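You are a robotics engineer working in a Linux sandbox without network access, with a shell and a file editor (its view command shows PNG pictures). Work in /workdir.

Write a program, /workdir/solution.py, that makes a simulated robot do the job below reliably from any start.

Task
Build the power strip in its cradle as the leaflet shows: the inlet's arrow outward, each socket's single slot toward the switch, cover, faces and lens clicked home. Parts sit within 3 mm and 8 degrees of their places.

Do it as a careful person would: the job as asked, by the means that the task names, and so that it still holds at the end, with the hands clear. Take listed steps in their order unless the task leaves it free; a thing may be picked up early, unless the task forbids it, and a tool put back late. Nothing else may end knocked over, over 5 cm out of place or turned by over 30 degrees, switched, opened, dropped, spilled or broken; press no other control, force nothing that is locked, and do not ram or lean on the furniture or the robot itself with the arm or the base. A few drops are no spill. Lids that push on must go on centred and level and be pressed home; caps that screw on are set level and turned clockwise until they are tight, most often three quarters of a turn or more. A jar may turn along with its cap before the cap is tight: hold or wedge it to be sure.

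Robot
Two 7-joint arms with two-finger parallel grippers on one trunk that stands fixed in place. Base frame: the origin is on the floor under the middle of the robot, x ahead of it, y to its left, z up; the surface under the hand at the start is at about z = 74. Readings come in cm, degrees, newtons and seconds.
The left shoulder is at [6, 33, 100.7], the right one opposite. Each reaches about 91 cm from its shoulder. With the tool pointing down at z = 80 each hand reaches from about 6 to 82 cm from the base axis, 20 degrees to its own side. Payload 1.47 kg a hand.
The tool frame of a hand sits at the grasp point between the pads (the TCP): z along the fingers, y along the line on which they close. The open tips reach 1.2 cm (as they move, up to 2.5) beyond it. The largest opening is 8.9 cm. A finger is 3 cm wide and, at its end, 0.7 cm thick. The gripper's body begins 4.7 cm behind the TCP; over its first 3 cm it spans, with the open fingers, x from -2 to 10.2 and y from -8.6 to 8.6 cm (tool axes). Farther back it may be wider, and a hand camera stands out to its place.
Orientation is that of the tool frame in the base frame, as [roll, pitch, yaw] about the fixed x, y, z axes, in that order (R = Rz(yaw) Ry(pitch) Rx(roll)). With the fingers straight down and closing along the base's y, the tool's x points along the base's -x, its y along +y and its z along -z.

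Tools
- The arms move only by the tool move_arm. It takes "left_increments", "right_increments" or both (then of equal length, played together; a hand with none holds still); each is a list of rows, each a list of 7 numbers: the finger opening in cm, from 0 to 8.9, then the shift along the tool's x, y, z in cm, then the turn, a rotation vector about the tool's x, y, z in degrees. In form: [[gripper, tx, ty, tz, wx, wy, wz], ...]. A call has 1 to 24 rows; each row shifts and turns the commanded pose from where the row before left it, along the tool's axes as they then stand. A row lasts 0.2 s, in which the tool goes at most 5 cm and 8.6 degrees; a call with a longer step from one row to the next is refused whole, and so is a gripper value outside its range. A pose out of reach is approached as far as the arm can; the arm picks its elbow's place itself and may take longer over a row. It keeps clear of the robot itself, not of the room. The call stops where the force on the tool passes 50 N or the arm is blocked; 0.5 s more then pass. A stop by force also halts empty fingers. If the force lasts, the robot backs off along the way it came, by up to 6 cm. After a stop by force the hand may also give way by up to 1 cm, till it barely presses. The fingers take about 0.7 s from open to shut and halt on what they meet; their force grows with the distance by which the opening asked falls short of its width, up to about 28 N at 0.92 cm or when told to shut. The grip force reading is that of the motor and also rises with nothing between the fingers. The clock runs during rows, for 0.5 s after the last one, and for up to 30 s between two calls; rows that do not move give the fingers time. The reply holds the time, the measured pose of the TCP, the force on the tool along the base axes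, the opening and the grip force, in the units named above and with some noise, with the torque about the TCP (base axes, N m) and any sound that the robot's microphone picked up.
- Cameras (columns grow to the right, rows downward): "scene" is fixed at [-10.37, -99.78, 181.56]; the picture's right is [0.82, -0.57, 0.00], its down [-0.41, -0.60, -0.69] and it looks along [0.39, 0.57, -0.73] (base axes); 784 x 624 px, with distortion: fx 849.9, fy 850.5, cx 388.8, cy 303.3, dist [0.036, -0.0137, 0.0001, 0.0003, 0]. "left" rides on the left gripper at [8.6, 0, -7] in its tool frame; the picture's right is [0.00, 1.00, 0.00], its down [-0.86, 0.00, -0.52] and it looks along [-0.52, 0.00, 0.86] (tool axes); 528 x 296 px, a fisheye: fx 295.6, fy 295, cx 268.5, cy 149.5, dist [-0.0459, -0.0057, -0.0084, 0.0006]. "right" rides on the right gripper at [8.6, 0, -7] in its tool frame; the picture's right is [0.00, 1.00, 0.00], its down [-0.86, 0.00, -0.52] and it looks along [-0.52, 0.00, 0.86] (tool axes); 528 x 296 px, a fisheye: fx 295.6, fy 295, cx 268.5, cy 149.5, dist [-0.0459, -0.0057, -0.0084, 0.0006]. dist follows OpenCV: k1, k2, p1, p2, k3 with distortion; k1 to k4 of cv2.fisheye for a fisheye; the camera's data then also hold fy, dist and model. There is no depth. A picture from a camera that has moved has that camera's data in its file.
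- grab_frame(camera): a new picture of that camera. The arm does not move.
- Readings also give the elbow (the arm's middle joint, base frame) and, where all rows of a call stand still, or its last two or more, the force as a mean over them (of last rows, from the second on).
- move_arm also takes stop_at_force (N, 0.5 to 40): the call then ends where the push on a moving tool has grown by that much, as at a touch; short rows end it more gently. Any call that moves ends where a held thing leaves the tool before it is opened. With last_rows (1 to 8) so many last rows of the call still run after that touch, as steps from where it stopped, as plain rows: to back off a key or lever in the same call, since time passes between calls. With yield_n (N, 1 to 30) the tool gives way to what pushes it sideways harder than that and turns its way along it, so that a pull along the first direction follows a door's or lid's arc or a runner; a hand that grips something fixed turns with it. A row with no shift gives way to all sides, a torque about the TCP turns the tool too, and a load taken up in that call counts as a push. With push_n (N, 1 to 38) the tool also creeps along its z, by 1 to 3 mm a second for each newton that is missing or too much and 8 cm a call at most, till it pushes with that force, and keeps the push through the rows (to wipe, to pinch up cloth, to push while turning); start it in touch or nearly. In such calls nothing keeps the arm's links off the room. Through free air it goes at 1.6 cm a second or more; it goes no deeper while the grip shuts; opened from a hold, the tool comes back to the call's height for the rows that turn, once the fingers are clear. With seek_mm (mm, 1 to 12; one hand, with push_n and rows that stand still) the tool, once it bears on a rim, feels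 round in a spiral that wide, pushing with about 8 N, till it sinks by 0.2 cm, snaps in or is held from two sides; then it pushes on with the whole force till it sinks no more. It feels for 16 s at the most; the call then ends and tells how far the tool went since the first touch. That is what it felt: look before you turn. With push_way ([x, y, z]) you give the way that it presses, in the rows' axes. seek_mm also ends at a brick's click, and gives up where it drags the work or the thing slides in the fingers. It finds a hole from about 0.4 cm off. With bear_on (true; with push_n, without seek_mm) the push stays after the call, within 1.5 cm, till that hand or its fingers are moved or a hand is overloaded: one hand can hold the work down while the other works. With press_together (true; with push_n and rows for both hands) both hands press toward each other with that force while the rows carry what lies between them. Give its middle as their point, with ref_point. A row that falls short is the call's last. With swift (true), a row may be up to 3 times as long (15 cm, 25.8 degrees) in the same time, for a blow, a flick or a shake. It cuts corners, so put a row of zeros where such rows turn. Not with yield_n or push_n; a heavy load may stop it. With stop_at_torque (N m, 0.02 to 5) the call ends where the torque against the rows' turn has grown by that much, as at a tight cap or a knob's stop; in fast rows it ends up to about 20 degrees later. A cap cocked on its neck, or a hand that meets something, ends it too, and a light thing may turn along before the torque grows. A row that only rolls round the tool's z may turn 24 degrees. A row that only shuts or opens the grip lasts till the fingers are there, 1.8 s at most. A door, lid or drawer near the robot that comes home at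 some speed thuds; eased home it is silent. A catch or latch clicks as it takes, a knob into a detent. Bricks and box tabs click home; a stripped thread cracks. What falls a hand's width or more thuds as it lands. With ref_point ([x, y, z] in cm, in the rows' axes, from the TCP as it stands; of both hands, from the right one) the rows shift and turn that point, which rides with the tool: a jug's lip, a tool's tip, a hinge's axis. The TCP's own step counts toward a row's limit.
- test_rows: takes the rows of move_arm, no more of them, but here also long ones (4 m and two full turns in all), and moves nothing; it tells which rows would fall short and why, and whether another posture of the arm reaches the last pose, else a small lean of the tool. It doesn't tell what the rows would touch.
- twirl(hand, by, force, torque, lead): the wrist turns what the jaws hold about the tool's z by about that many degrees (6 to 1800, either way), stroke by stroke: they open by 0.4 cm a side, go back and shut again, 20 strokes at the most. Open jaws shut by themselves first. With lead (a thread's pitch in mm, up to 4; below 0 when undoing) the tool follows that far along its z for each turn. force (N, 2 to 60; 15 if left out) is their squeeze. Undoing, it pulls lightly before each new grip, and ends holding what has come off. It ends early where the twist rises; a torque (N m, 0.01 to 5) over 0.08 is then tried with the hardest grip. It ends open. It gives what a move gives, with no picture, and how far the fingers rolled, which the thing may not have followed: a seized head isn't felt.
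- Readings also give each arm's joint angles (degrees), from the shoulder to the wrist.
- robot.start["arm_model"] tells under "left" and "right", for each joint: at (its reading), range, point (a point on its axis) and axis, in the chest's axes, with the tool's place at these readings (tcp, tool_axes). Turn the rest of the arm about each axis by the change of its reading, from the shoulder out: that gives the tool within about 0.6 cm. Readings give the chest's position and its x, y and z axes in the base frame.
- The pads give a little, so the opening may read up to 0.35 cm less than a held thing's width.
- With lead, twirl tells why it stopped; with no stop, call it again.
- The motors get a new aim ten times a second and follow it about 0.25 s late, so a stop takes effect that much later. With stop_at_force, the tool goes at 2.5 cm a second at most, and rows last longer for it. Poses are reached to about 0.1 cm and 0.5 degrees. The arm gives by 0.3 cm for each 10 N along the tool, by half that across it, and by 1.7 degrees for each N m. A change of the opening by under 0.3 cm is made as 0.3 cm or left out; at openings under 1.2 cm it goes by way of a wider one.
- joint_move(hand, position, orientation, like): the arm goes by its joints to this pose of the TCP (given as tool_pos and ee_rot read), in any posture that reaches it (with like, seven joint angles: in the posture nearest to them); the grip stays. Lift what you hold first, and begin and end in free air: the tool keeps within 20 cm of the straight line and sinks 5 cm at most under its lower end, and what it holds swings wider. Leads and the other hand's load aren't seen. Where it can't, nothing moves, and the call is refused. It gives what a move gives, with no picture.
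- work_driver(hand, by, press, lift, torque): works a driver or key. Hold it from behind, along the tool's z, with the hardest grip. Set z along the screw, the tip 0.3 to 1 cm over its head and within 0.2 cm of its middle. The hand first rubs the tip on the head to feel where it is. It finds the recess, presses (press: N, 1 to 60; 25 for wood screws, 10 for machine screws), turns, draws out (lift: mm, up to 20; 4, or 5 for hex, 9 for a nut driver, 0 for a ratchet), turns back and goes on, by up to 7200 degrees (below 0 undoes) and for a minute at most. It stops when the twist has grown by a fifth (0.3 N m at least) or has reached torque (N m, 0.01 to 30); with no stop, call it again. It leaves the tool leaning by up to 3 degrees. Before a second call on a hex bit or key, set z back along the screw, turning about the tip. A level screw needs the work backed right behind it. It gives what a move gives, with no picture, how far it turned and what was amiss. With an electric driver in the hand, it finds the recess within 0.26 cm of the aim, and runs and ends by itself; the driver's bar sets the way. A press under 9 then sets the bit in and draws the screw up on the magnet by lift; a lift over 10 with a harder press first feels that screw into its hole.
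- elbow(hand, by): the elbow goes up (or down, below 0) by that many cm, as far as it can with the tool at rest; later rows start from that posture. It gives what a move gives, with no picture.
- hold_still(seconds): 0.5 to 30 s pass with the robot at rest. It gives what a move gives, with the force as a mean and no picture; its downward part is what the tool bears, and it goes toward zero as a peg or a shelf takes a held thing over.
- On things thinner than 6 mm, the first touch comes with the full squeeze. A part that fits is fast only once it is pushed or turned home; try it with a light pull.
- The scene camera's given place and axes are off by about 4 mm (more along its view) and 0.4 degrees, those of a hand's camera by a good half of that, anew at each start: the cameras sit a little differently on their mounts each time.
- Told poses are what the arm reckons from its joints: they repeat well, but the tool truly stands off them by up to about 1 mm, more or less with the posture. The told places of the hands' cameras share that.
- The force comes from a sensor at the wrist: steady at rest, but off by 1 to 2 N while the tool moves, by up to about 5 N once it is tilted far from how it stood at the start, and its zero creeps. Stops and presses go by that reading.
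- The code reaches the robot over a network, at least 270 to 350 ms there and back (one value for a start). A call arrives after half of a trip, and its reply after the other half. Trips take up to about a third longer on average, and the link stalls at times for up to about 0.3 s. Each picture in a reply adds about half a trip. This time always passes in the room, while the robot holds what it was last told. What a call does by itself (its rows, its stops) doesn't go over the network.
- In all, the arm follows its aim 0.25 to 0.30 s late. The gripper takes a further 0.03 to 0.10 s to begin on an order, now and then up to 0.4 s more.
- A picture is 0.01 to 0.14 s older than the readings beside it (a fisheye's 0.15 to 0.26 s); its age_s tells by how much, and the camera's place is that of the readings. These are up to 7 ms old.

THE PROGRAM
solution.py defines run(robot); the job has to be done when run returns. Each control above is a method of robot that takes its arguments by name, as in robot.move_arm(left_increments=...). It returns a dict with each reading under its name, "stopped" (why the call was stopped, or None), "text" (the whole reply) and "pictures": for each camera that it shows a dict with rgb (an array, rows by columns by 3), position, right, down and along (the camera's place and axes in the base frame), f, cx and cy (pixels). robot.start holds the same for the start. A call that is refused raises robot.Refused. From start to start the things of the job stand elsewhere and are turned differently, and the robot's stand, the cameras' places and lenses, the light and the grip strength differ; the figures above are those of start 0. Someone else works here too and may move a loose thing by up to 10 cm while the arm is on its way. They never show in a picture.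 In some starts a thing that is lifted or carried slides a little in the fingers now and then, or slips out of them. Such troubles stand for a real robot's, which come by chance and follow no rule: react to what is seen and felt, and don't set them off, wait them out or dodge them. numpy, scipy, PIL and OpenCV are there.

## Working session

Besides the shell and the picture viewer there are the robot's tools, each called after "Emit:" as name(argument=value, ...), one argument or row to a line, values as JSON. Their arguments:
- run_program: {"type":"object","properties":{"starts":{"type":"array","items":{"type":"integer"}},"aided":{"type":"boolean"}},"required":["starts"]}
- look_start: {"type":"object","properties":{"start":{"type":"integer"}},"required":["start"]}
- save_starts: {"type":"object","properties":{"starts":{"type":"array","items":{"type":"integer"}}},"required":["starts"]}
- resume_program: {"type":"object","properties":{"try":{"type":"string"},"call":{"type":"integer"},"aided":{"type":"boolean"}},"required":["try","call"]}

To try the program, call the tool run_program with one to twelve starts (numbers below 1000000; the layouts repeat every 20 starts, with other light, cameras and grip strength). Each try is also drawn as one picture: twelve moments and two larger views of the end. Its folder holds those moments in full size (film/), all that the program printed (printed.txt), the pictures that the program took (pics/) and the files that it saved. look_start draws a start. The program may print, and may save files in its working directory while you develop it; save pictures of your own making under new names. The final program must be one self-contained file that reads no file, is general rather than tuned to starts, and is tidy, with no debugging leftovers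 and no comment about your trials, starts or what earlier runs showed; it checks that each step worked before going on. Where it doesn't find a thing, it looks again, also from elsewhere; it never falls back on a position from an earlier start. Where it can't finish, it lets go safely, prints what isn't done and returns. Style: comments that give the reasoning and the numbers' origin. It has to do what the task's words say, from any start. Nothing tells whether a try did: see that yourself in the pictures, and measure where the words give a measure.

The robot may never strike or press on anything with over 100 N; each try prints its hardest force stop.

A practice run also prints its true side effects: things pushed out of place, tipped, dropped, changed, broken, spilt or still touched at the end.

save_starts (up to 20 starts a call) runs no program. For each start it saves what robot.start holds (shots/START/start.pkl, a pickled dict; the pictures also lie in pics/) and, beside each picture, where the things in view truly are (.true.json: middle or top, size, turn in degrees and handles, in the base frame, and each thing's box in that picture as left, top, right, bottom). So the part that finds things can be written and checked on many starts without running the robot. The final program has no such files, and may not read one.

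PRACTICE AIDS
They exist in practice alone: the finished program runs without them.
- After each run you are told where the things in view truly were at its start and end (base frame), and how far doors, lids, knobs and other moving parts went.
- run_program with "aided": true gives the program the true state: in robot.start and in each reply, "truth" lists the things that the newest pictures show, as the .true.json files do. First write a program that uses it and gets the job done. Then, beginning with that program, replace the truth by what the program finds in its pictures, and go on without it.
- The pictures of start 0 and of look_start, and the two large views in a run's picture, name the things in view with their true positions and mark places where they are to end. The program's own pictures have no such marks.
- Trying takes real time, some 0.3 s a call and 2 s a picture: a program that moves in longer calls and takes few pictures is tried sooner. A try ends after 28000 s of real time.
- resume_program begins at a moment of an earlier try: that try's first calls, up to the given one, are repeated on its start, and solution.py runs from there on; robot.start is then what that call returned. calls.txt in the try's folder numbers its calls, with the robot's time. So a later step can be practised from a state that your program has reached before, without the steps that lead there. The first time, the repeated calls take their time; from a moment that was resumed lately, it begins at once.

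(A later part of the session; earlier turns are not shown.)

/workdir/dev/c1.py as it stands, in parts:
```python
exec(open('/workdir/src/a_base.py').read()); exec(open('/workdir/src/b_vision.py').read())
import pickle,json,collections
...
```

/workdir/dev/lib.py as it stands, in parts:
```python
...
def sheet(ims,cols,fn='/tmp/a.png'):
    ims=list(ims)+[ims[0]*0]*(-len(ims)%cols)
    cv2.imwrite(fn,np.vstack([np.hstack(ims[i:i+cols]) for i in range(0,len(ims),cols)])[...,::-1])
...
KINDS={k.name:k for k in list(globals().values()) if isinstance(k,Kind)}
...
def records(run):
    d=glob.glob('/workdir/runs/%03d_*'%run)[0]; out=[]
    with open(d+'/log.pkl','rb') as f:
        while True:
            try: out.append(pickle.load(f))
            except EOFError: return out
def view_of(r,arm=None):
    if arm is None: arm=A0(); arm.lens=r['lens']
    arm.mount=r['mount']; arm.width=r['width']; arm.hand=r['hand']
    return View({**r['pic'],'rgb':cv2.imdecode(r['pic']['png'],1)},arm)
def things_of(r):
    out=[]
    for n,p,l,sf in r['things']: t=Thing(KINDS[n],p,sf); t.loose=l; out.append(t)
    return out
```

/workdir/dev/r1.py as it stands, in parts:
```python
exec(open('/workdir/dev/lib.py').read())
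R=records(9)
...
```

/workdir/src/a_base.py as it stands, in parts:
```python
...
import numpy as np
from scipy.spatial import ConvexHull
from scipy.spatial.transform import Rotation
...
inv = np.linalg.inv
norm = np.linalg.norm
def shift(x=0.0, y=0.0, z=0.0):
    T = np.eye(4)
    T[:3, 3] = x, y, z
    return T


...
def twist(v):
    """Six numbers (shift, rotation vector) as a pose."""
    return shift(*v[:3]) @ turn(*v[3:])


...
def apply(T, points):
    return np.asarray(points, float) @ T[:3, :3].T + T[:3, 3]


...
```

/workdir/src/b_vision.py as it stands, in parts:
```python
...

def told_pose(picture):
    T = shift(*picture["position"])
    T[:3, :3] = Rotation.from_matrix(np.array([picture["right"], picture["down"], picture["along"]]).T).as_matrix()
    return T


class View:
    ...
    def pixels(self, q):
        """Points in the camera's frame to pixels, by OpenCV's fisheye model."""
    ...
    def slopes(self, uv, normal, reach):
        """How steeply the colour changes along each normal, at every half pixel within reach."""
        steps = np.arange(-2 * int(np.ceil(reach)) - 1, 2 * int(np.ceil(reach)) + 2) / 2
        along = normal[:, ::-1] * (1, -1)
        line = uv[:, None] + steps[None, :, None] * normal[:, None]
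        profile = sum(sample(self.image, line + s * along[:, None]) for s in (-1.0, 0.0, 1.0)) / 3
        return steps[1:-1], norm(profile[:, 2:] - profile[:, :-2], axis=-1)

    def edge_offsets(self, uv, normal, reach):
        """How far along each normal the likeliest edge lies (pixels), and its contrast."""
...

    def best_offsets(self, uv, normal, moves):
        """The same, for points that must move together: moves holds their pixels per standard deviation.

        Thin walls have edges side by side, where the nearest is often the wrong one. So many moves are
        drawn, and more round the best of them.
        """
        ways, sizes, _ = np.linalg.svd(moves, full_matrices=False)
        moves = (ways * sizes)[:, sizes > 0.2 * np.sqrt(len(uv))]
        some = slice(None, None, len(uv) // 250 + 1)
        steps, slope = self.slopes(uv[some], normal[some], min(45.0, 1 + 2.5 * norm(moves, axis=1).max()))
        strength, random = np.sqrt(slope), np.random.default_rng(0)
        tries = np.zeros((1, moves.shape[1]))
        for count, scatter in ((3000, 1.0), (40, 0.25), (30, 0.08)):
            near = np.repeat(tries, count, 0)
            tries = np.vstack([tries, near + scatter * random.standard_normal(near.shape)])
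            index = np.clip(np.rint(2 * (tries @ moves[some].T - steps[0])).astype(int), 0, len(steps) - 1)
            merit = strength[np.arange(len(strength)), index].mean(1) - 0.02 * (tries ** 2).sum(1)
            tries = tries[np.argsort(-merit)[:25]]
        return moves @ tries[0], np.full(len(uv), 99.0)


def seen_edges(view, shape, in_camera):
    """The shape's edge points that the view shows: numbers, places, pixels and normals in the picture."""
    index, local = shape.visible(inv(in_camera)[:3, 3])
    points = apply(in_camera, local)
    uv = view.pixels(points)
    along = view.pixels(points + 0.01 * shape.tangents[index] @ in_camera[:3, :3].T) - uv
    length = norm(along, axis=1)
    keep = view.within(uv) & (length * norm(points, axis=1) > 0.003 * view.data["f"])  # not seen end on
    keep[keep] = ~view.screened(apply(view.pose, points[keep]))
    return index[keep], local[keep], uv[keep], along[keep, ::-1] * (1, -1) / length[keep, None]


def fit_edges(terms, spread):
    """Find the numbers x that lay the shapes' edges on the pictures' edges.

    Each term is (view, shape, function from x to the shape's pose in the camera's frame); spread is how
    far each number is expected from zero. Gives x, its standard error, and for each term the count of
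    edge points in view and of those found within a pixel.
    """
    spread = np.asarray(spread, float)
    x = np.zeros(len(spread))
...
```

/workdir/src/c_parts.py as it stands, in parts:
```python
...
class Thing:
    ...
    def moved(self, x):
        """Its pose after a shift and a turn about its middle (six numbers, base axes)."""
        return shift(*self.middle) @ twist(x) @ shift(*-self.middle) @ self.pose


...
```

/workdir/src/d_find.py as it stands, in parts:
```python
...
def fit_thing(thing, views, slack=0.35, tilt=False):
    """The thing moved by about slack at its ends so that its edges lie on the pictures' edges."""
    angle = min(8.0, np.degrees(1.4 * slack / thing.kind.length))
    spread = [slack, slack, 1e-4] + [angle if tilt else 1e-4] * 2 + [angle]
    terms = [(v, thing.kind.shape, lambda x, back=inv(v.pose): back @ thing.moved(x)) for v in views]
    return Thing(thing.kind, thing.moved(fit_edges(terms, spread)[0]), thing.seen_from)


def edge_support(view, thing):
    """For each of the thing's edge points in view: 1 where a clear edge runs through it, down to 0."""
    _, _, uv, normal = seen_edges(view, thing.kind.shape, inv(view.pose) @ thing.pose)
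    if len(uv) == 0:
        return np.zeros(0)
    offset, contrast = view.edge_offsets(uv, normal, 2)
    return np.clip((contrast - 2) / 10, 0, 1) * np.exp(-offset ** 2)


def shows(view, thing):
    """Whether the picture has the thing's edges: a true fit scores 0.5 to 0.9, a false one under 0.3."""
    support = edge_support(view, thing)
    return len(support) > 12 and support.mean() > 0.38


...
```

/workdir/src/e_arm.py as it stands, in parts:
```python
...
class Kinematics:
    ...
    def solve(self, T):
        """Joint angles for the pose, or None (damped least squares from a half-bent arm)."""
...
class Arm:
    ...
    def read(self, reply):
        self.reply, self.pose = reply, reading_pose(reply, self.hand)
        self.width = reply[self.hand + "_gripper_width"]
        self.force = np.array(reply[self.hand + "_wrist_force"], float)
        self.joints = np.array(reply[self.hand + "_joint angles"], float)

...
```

View /tmp/a.png

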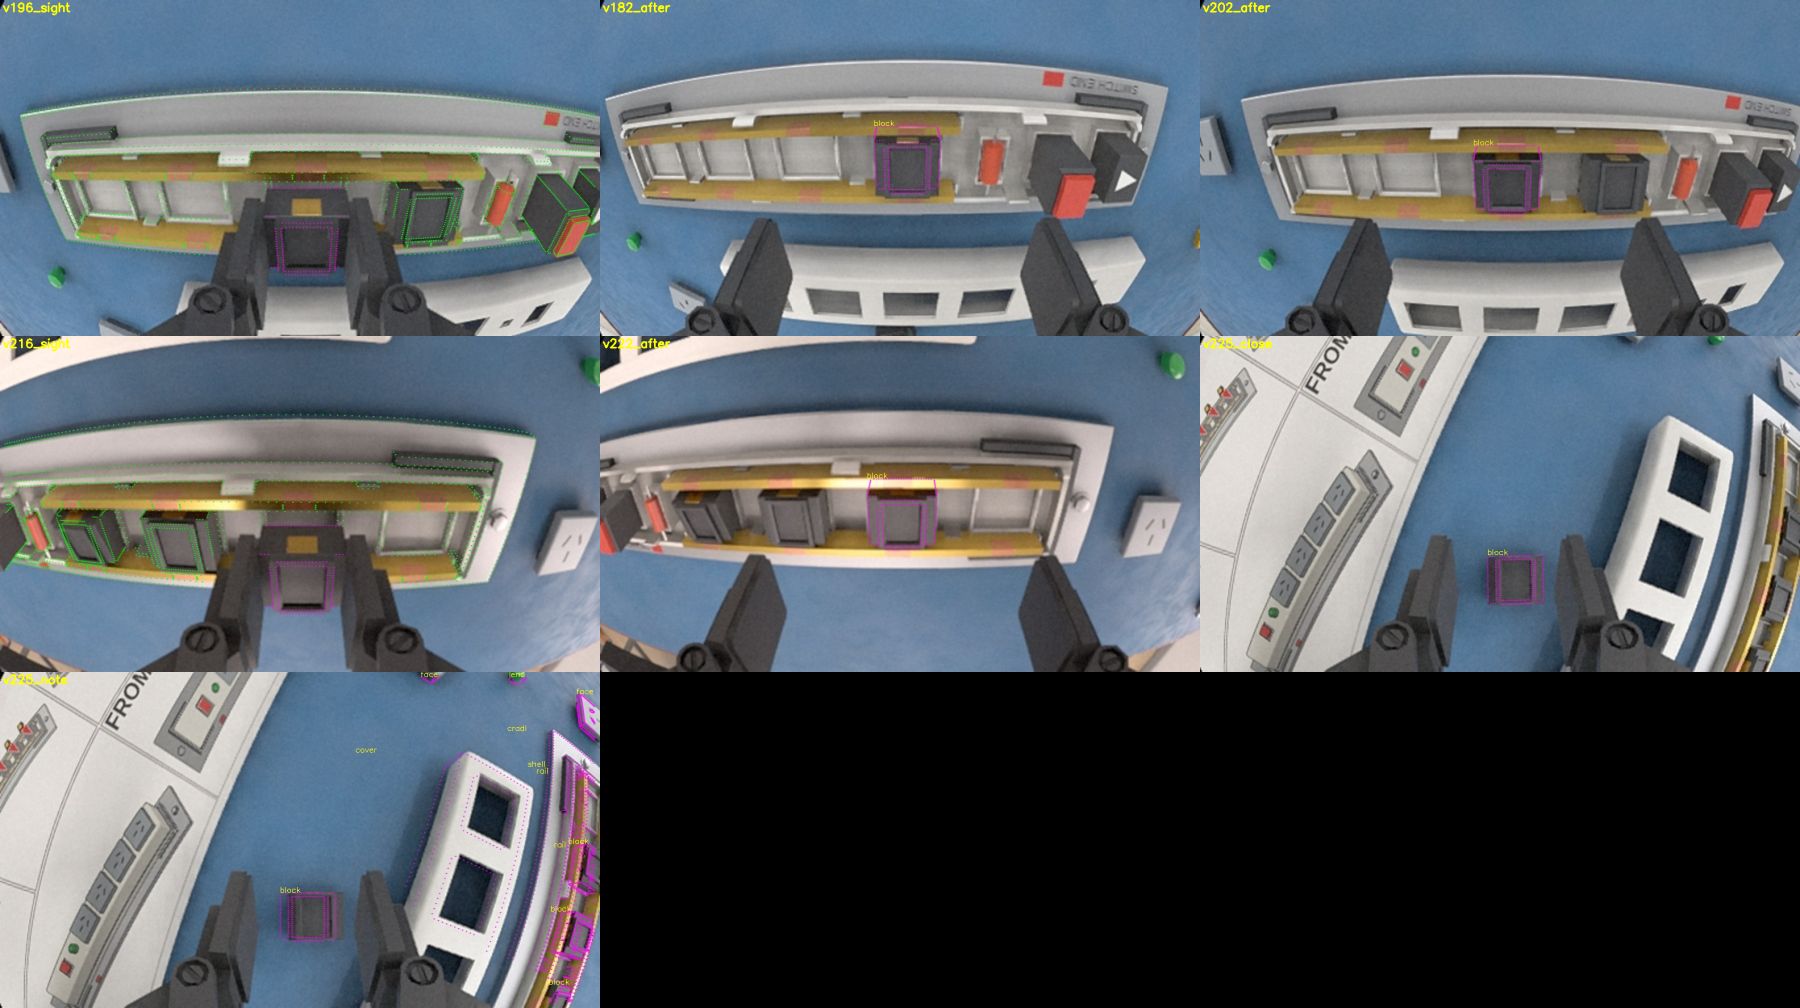

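```bash
cd /workdir && cat > dev/z.py <<'E'
# z.py RUN call x0 y0 x1 y1 [call ...] : zoomed raw crops (negative call: with the first thing's edges)
exec(open('/workdir/dev/lib.py').read())
a=list(map(int,sys.argv[1:])); R=records(a[0]); ims=[]
for i in range(1,len(a),5):
    c,x0,y0,x1,y1=a[i:i+5]; r=[r for r in R if r['call']==abs(c)][-1]
    im=cv2.imdecode(r['pic']['png'],1)[y0:y1,x0:x1]; im=(255*(im/255.)**.6).astype(np.uint8)
    s=min(590/im.shape[1],590/im.shape[0]); im=cv2.resize(im,None,fx=s,fy=s,interpolation=cv2.INTER_CUBIC)
    if c<0:
        v=view_of(r); t=Thing(KINDS[r['load'][0]],v.tool@r['load'][1]) if r.get('load') else things_of(r)[0]
        for u in seen_edges(v,t.kind.shape,inv(v.pose)@t.pose)[2]: cv2.circle(im,tuple(int(round(b*16)) for b in (u-(x0,y0)+.5)*s-.5),20,(255,0,255),-1,cv2.LINE_AA,4)
    o=np.zeros((590,590,3),np.uint8); o[:im.shape[0],:im.shape[1]]=im[:590,:590]; cv2.putText(o,str(c),(5,20),0,.7,(255,255,0),2); ims.append(o)
sheet(ims,3)
E
python3 dev/z.py 14 170 205 140 335 270 -170 205 140 335 270 -176 205 140 335 270 211 205 140 335 270 -216 205 140 335 270 222 80 100 210 230
```

```text
(no output)
```

View /tmp/a.png

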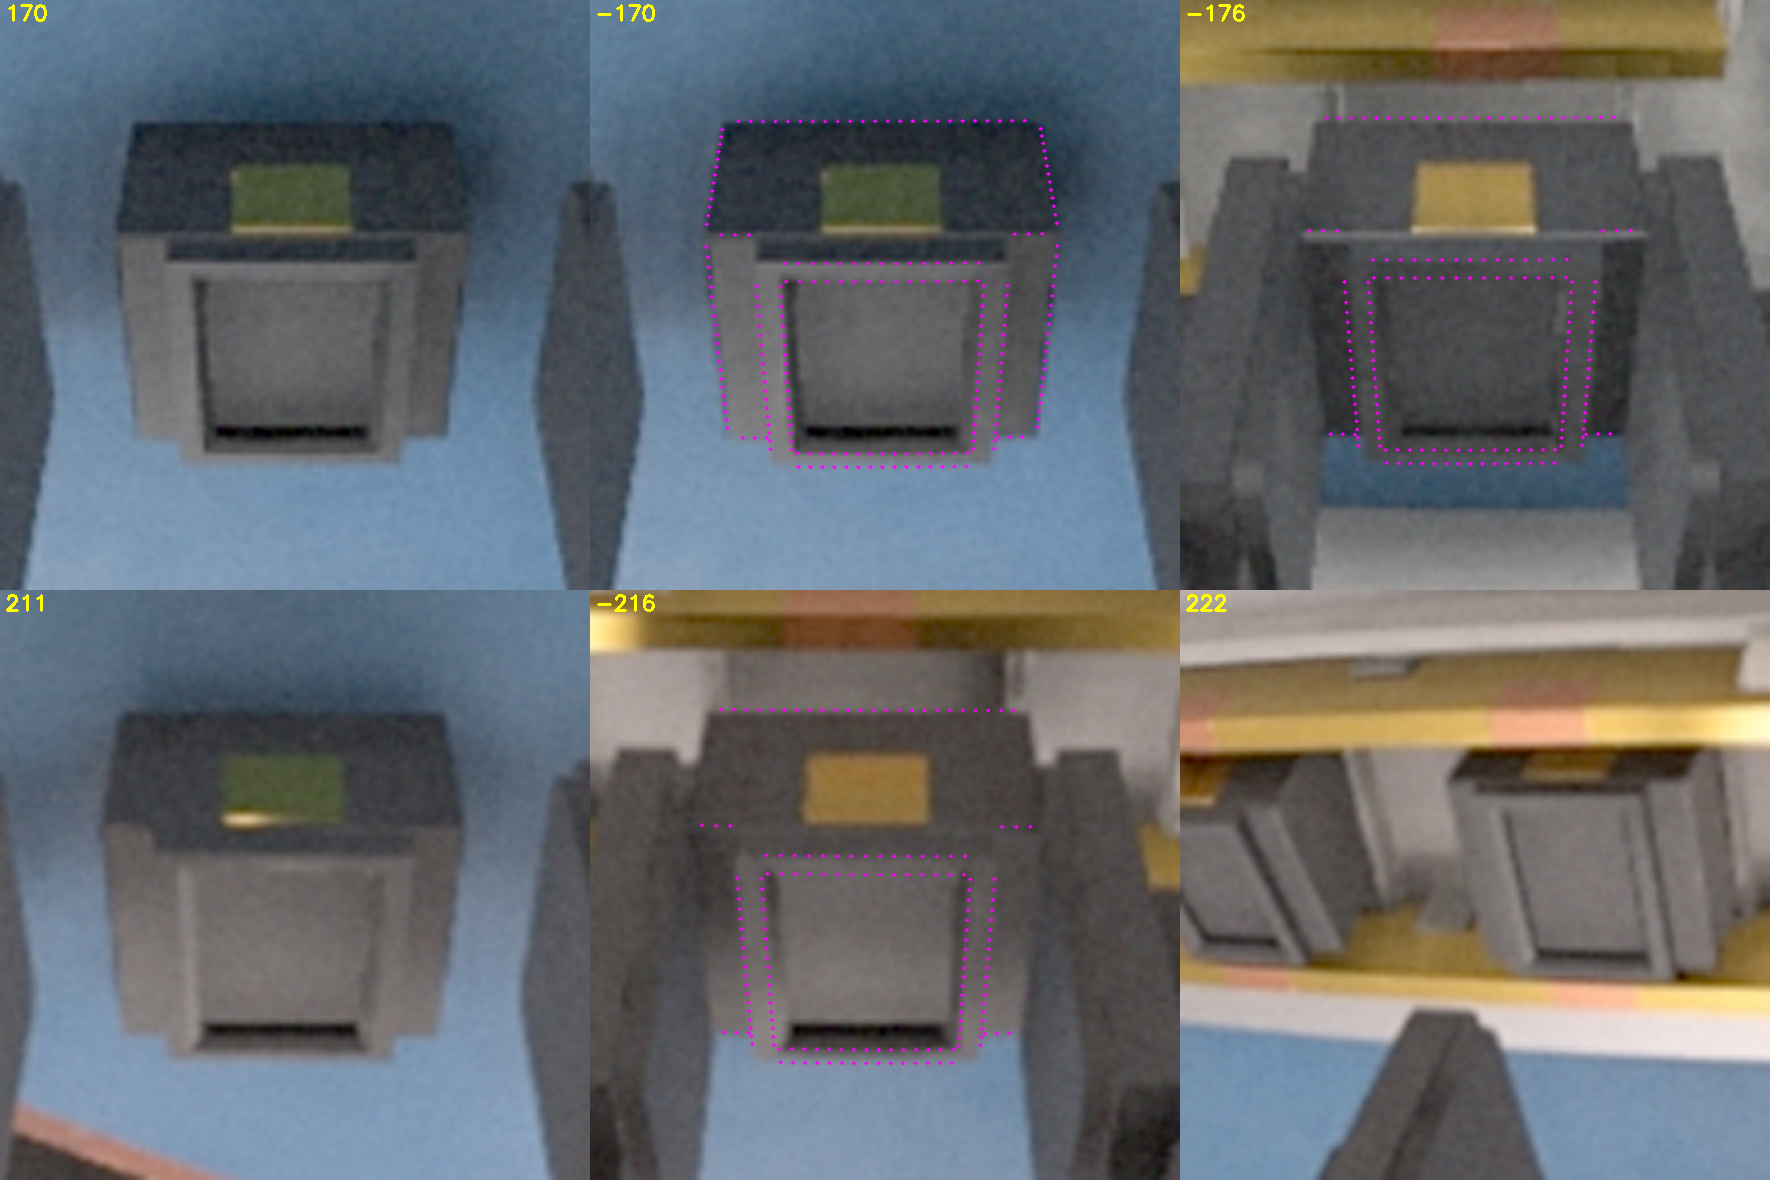

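```bash
cd /workdir && cat > dev/ed.py <<'E'
def sub(f,a,b):
    f='/workdir/'+f; s=open(f).read(); assert s.count(a)==1,(f,a,s.count(a)); open(f,'w').write(s.replace(a,b))
def span(f,a,b,new):
    f='/workdir/'+f; s=open(f).read(); i=s.index(a); j=s.index(b,i) if b else len(s); open(f,'w').write(s[:i]+new+s[j:])
E
cat > dev/t5.py <<'E'
# how often does a perturbed fit come back to the same place
exec(open('/workdir/dev/lib.py').read())
rng=np.random.default_rng(1); res=collections.defaultdict(list); t0=time.time()
for run in map(int,sys.argv[1:]):
  for r in records(run):
    if r['tag'] in('close','bottom'):
        v=view_of(r); t=things_of(r)[0]; s=.5 if r['tag']=='close' else .25
        fs=[fit_thing(Thing(t.kind,t.moved(rng.normal(size=6)*[s*.7,s*.7,0,0,0,min(4,50*s/t.kind.length)])),[v],s) for i in range(8)]
        sup=[edge_support(v,f).mean() for f in fs]; best=fs[np.argmax(sup)]
        d=[norm(f.middle-best.middle) for f in fs]; res[r['tag'],t.kind.name]+=d
        if max(d)>.08: print(run,r['call'],r['tag'],t.kind.name,np.array(d),np.array(sup))
    if r['tag']=='sight':
        v=view_of(r); k=KINDS[r['load'][0]]; held=r['load'][1]; m=shift(*apply(held,k.middle)); back=inv(v.pose)@v.tool; d=[]
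        for i in range(8):
            h=m@twist(rng.normal(size=6)*[.2,0,.1,0,min(2,20/k.length),0]*(i>0))@inv(m)@held
            f=lambda x: m@twist(x)@inv(m)@h
            x=fit_edges([(v,k.shape,lambda x:back@f(x))],[.3,.08,.15,.3,min(3,30/k.length),.3])[0]
            a,b=apply(back@f(x),k.middle),apply(back@held,k.middle); d.append(norm(a/norm(a)-b/norm(b))*norm(b))
        res['sight',k.name]+=d
        if max(d)>.1: print(run,r['call'],r['tag'],k.name,np.array(d))
for k,d in sorted(res.items()): print(k,len(d),(np.array(d)>.1).sum(),np.median(d).round(3))
print(time.time()-t0)
E
python3 dev/t5.py 9 14 | tail -60
```

```text
9 67 close shell [0.23 0.23 0.23 0.   0.   0.   0.   0.  ] [0.71 0.71 0.71 0.76 0.76 0.76 0.76 0.76]
9 95 sight rail [0.   0.02 0.01 0.14 0.01 0.17 0.06 0.02]
9 107 bottom rail [0.   0.   0.   0.   0.   0.09 0.   0.  ] [0.8  0.8  0.8  0.8  0.8  0.72 0.8  0.8 ]
9 115 sight rail [0.17 0.17 0.29 0.24 0.33 0.14 0.17 0.07]
9 134 sight inlet [0.1 0.1 0.1 0.1 0.1 0.1 0.1 0.1]
9 166 close resistor [0.  0.  0.  0.3 0.  0.  0.  0. ] [0.81 0.81 0.81 0.59 0.82 0.82 0.8  0.8 ]
9 170 bottom resistor [0.01 0.1  0.   0.1  0.   0.1  0.01 0.01] [0.7  0.64 0.71 0.64 0.71 0.64 0.7  0.71]
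14 63 close shell [0.   0.   0.   0.   0.   0.24 0.24 0.  ] [0.77 0.77 0.77 0.77 0.77 0.71 0.71 0.77]
14 80 close rail [0.   1.14 0.   0.   0.   0.   0.   0.  ] [0.81 0.7  0.81 0.81 0.81 0.81 0.81 0.81]
14 95 close rail [1.17 1.16 0.01 0.01 0.   0.   0.01 0.  ] [0.74 0.74 0.86 0.86 0.87 0.87 0.87 0.87]
14 104 sight rail [0.02 0.17 0.04 0.04 0.11 0.04 0.04 0.09]
14 140 sight switch [0.11 0.11 0.11 0.11 0.41 0.11 0.11 0.11]
14 148 close resistor [0.   0.   0.   0.   0.   0.32 0.   0.  ] [0.84 0.84 0.84 0.84 0.84 0.6  0.84 0.84]
14 176 sight contact block [0.3 0.3 0.3 0.3 0.3 0.3 0.3 0.3]
14 196 sight contact block [0.27 0.53 0.27 0.27 0.27 0.28 0.29 0.27]
14 207 close contact block [0.22 0.   0.   0.   0.   0.   0.   0.  ] [0.53 0.68 0.68 0.68 0.68 0.68 0.68 0.68]
('bottom', 'contact block') 24 0 0.001
('bottom', 'inlet') 16 0 0.002
('bottom', 'rail') 32 0 0.002
('bottom', 'resistor') 16 0 0.009
('bottom', 'shell') 16 0 0.002
('bottom', 'switch') 16 0 0.0
('close', 'contact block') 32 1 0.001
('close', 'inlet') 16 0 0.001
('close', 'rail') 32 3 0.002
('close', 'resistor') 16 2 0.002
('close', 'shell') 16 5 0.0
('close', 'switch') 16 0 0.0
('sight', 'contact block') 24 16 0.274
('sight', 'inlet') 16 8 0.097
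('sight', 'rail') 32 11 0.047
('sight', 'resistor') 16 0 0.033
('sight', 'shell') 16 0 0.058
('sight', 'switch') 16 8 0.082
6.400594234466553
```

```bash
cd /workdir && python3 dev/z.py 14 -117 195 130 345 280 -122 195 130 345 280 -128 205 100 335 230 -134 190 136 350 296 -140 190 136 350 296 -152 220 140 320 240
```

```text
(no output)
```

View /tmp/a.png

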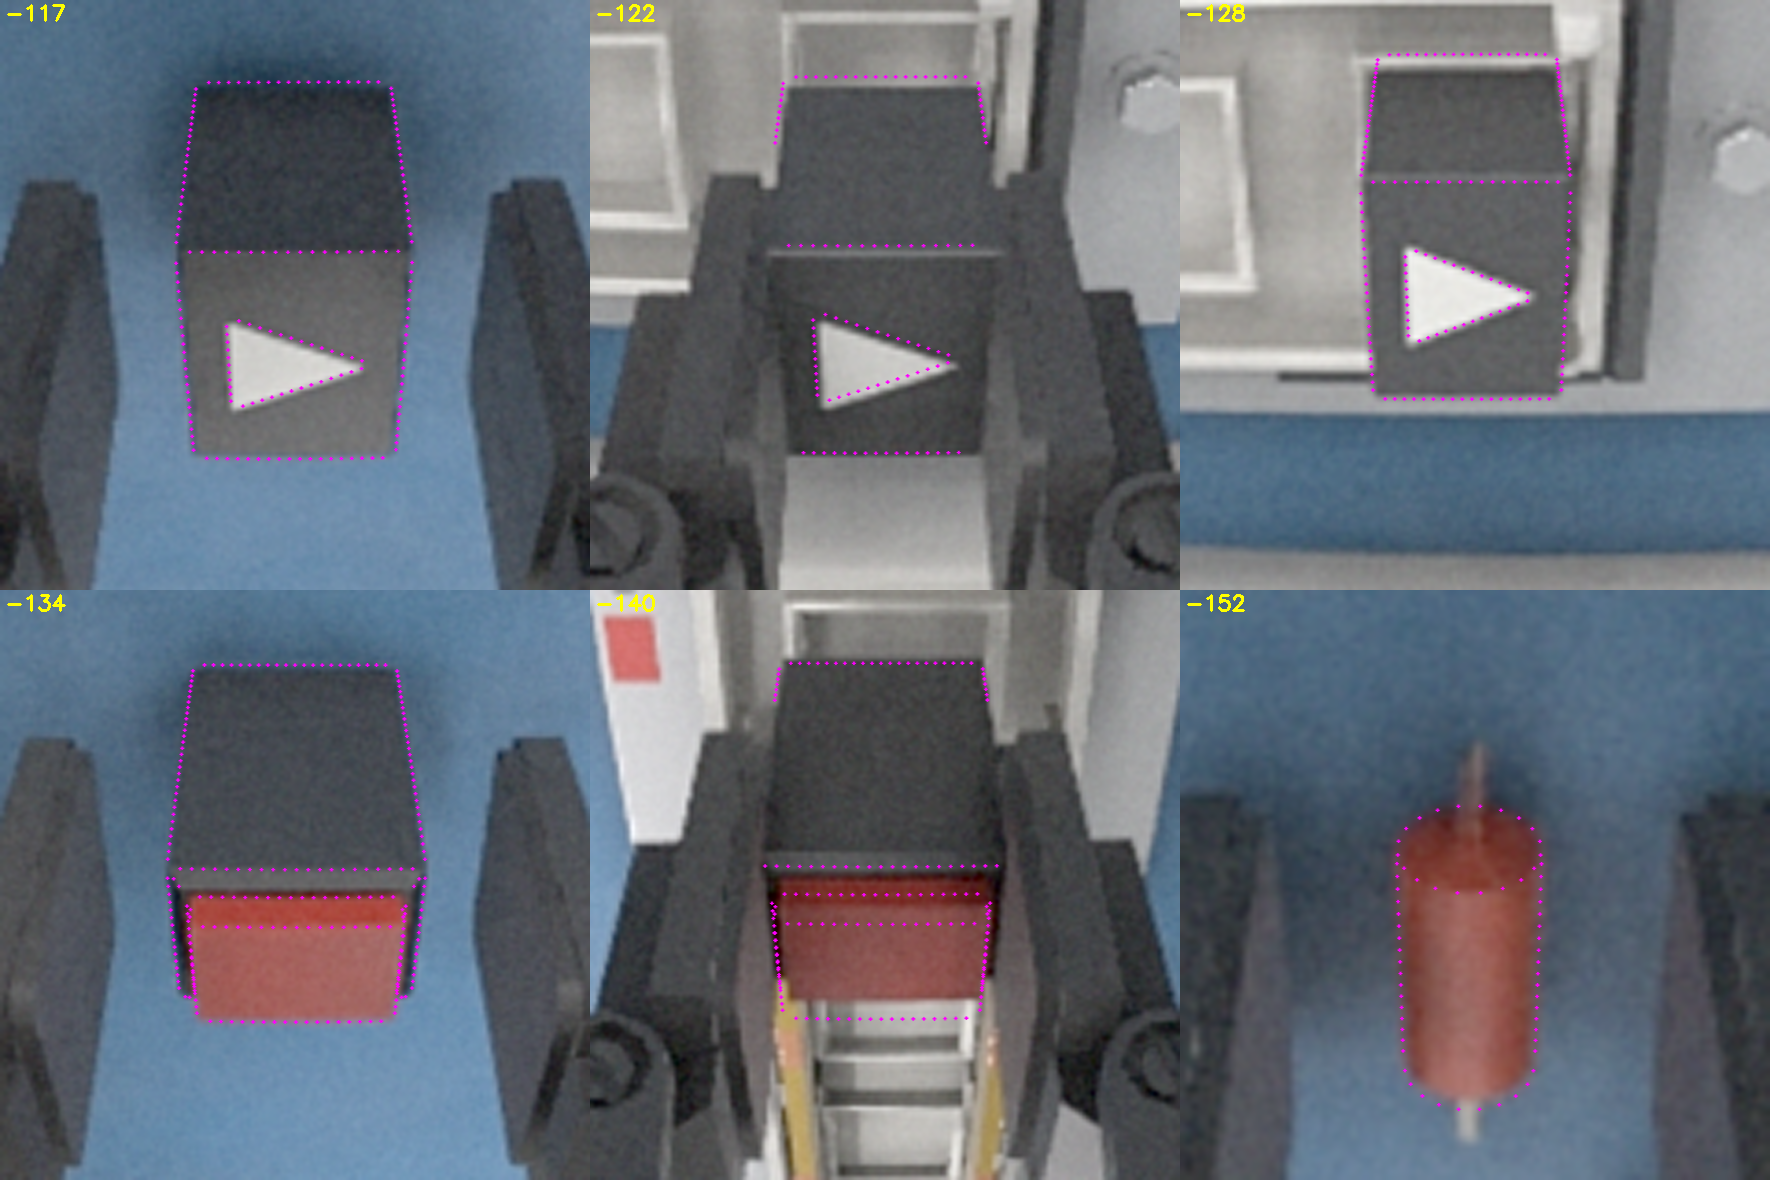

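```bash
cd /workdir && python3 - <<'E'
exec(open('dev/ed.py').read())
span('src/b_vision.py','    def best_offsets(','def seen_edges(','''    def likely_offsets(self, uv, normal, moves):
        """Up to four unlike ways to move the points together onto edges, the best first.

        moves holds their pixels per standard deviation of each unknown. Thin walls have edges side by
        side, where the nearest is often the wrong one, so many moves are drawn and the best are improved.
        """
        ways, sizes, _ = np.linalg.svd(moves, full_matrices=False)
        moves = (ways * sizes)[:, sizes > 0.2 * np.sqrt(len(uv))]
        some = slice(None, None, len(uv) // 250 + 1)
        steps, slope = self.slopes(uv[some], normal[some], min(45.0, 3 + 2.5 * norm(moves, axis=1).max()))
        peaks = clearness(slope) * (slope >= ndimage.maximum_filter1d(slope, 3))
        random = np.random.default_rng(0)
        tries = np.zeros((1, moves.shape[1]))
        for count, scatter, blur in ((3000, 1.0, 2.0), (40, 0.25, 1.3), (40, 0.08, 1.0)):
            field = np.max([np.roll(peaks, i, 1) * np.exp(-(i / 2 / blur) ** 2) for i in range(-6, 7)], axis=0)
            near = tries + scatter * random.standard_normal((count, *tries.shape))
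            near[0] = tries
            index = np.clip(np.rint(2 * (near @ moves[some].T - steps[0])).astype(int), 0, len(steps) - 1)
            merit = field[np.arange(len(field)), index].mean(-1) - UNLIKELY * (near ** 2).sum(-1)
            if len(tries) == 1:
                tries = near[np.argsort(-merit[:, 0])[:30], 0]
            else:
                tries = near[merit.argmax(0), np.arange(30)][np.argsort(-merit.max(0))]
        found = []
        for offsets in tries @ moves.T:
            if all(np.abs(offsets - other).max() > 2.5 for other in found):
                found.append(offsets)
        return found[:4]


''')
span('src/b_vision.py','def fit_edges(','','''def support(view, uv, normal):
    """For each point: 1 where a clear edge runs through it, down to 0."""
    if len(uv) == 0:
        return np.zeros(0)
    offset, contrast = view.edge_offsets(uv, normal, 2)
    return clearness(contrast) * np.exp(-offset ** 2)


def linearised(terms, x):
    """For each picture: its view, the edge points' pixels and normals, and how they move with x."""
    for _, group in itertools.groupby(terms, lambda term: id(term[0].image)):
        rows = []
        for view, shape, place in group:
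            T = place(x)
            _, local, uv, normal = seen_edges(view, shape, T)
            if len(uv):
                moved = np.array([apply(place(x + dx), local) for dx in np.eye(len(x)) * 1e-3])
                rows.append((uv, normal, ((view.pixels(moved) - uv) * normal).sum(-1).T * 1e3))
        if rows:
            yield (view, *map(np.vstack, zip(*rows)))


def stepped(x, spread, J, miss, weight, scales):
    """One step of least squares that heeds the less a point, the farther it stays beyond the scale."""
    step = np.zeros(len(x))
    for scale in scales:
        w = weight / (1 + ((miss - J @ step) / scale) ** 2) ** 2
        step = np.linalg.solve(J.T @ (J * w[:, None]) + np.diag(spread ** -2.0), J.T @ (w * miss) - x / spread ** 2)
    return x + step


def refined(terms, spread, x):
    """From x to the nearest edges. Gives the new x and the mean support."""
    for reach in (2.5, 1.5, 1.5):
        seen = [(J, *view.edge_offsets(uv, normal, reach)) for view, uv, normal, J in linearised(terms, x)]
        if not seen:
            return x, 0.0
        J, miss, contrast = map(np.concatenate, zip(*seen))
        weight, last = clearness(contrast), x
        x = stepped(x, spread, J, miss, weight, [0.35 * reach] * 4)
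    return x, (weight * np.exp(-(miss - J @ (x - last)) ** 2)).mean()


def fit_edges(terms, spread, search=True):
    """Find the numbers x that lay the shapes' edges on the pictures' edges; gives x and the mean support.

    Each term is (view, shape, function from x to the shape's pose in the camera's frame); spread is how
    far each number is expected from zero.
    """
    spread = np.asarray(spread, float)
    starts = [np.zeros(len(spread))]
    seen = list(linearised(terms, starts[0])) if search else []
    for misses in zip(*(view.likely_offsets(uv, normal, J * spread) for view, uv, normal, J in seen)):
        starts.append(stepped(starts[0], spread, np.vstack([s[3] for s in seen]), np.concatenate(misses),
                              1.0, (100, 8, 4, 2)))
    fits = [refined(terms, spread, x) for x in starts]
    return max(fits, key=lambda fit: fit[1] - UNLIKELY * ((fit[0] / spread) ** 2).sum())
''')
sub('src/b_vision.py','def told_pose(','''UNLIKELY = 0.008  # the support that a fit must gain to stray by one standard deviation


def clearness(contrast):
    """From 0 for the grain of a picture (2 grey levels a pixel) to 1 for any plain edge."""
    return np.clip((contrast - 2.0) / 10.0, 0, 1)


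def told_pose(''')
sub('src/a_base.py','from scipy.spatial import ConvexHull','from scipy import ndimage\nfrom scipy.spatial import ConvexHull')
span('src/d_find.py','def edge_support(','def shows(','''def edge_support(view, thing):
    return support(view, *seen_edges(view, thing.kind.shape, inv(view.pose) @ thing.pose)[2:])


''')
sub('src/d_find.py','''    support = edge_support(view, thing)
    return len(support) > 12 and support.mean() > 0.38''','''    points = edge_support(view, thing)
    return len(points) > 12 and points.mean() > 0.38''')
E
python3 dev/t5.py 9 14 | tail -60
```

```text
9 88 bottom rail [0.72 0.   0.   0.   0.   0.   0.   0.  ] [0.51 0.81 0.8  0.8  0.8  0.81 0.8  0.8 ]
9 95 sight rail [0.01 0.01 0.01 0.14 0.06 0.16 0.06 0.04]
9 115 sight rail [0.16 0.17 0.27 0.25 0.31 0.14 0.16 0.14]
9 134 sight inlet [0.1 0.1 0.1 0.1 0.1 0.1 0.1 0.1]
9 166 close resistor [0.09 0.   0.   0.01 0.   0.   0.09 0.01] [0.74 0.8  0.81 0.8  0.82 0.81 0.75 0.81]
14 95 close rail [1.17 0.   0.   0.01 0.   0.   0.01 0.  ] [0.74 0.87 0.87 0.86 0.87 0.87 0.87 0.87]
14 104 sight rail [0.02 0.16 0.04 0.05 0.11 0.04 0.04 0.09]
14 140 sight switch [0.11 0.11 0.11 0.13 0.11 0.11 0.11 0.12]
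14 148 close resistor [0.   0.   0.   0.   0.   0.3  0.04 0.  ] [0.84 0.83 0.84 0.84 0.84 0.62 0.83 0.83]
14 196 sight contact block [0.04 0.24 0.24 0.24 0.04 0.27 0.27 0.05]
('bottom', 'contact block') 24 0 0.001
('bottom', 'inlet') 16 0 0.001
('bottom', 'rail') 32 1 0.002
('bottom', 'resistor') 16 0 0.002
('bottom', 'shell') 16 0 0.002
('bottom', 'switch') 16 0 0.0
('close', 'contact block') 32 0 0.002
('close', 'inlet') 16 0 0.001
('close', 'rail') 32 1 0.004
('close', 'resistor') 16 1 0.005
('close', 'shell') 16 0 0.0
('close', 'switch') 16 0 0.0
('sight', 'contact block') 24 5 0.049
('sight', 'inlet') 16 8 0.096
('sight', 'rail') 32 12 0.055
('sight', 'resistor') 16 0 0.036
('sight', 'shell') 16 0 0.058
('sight', 'switch') 16 8 0.082
11.679896116256714
```

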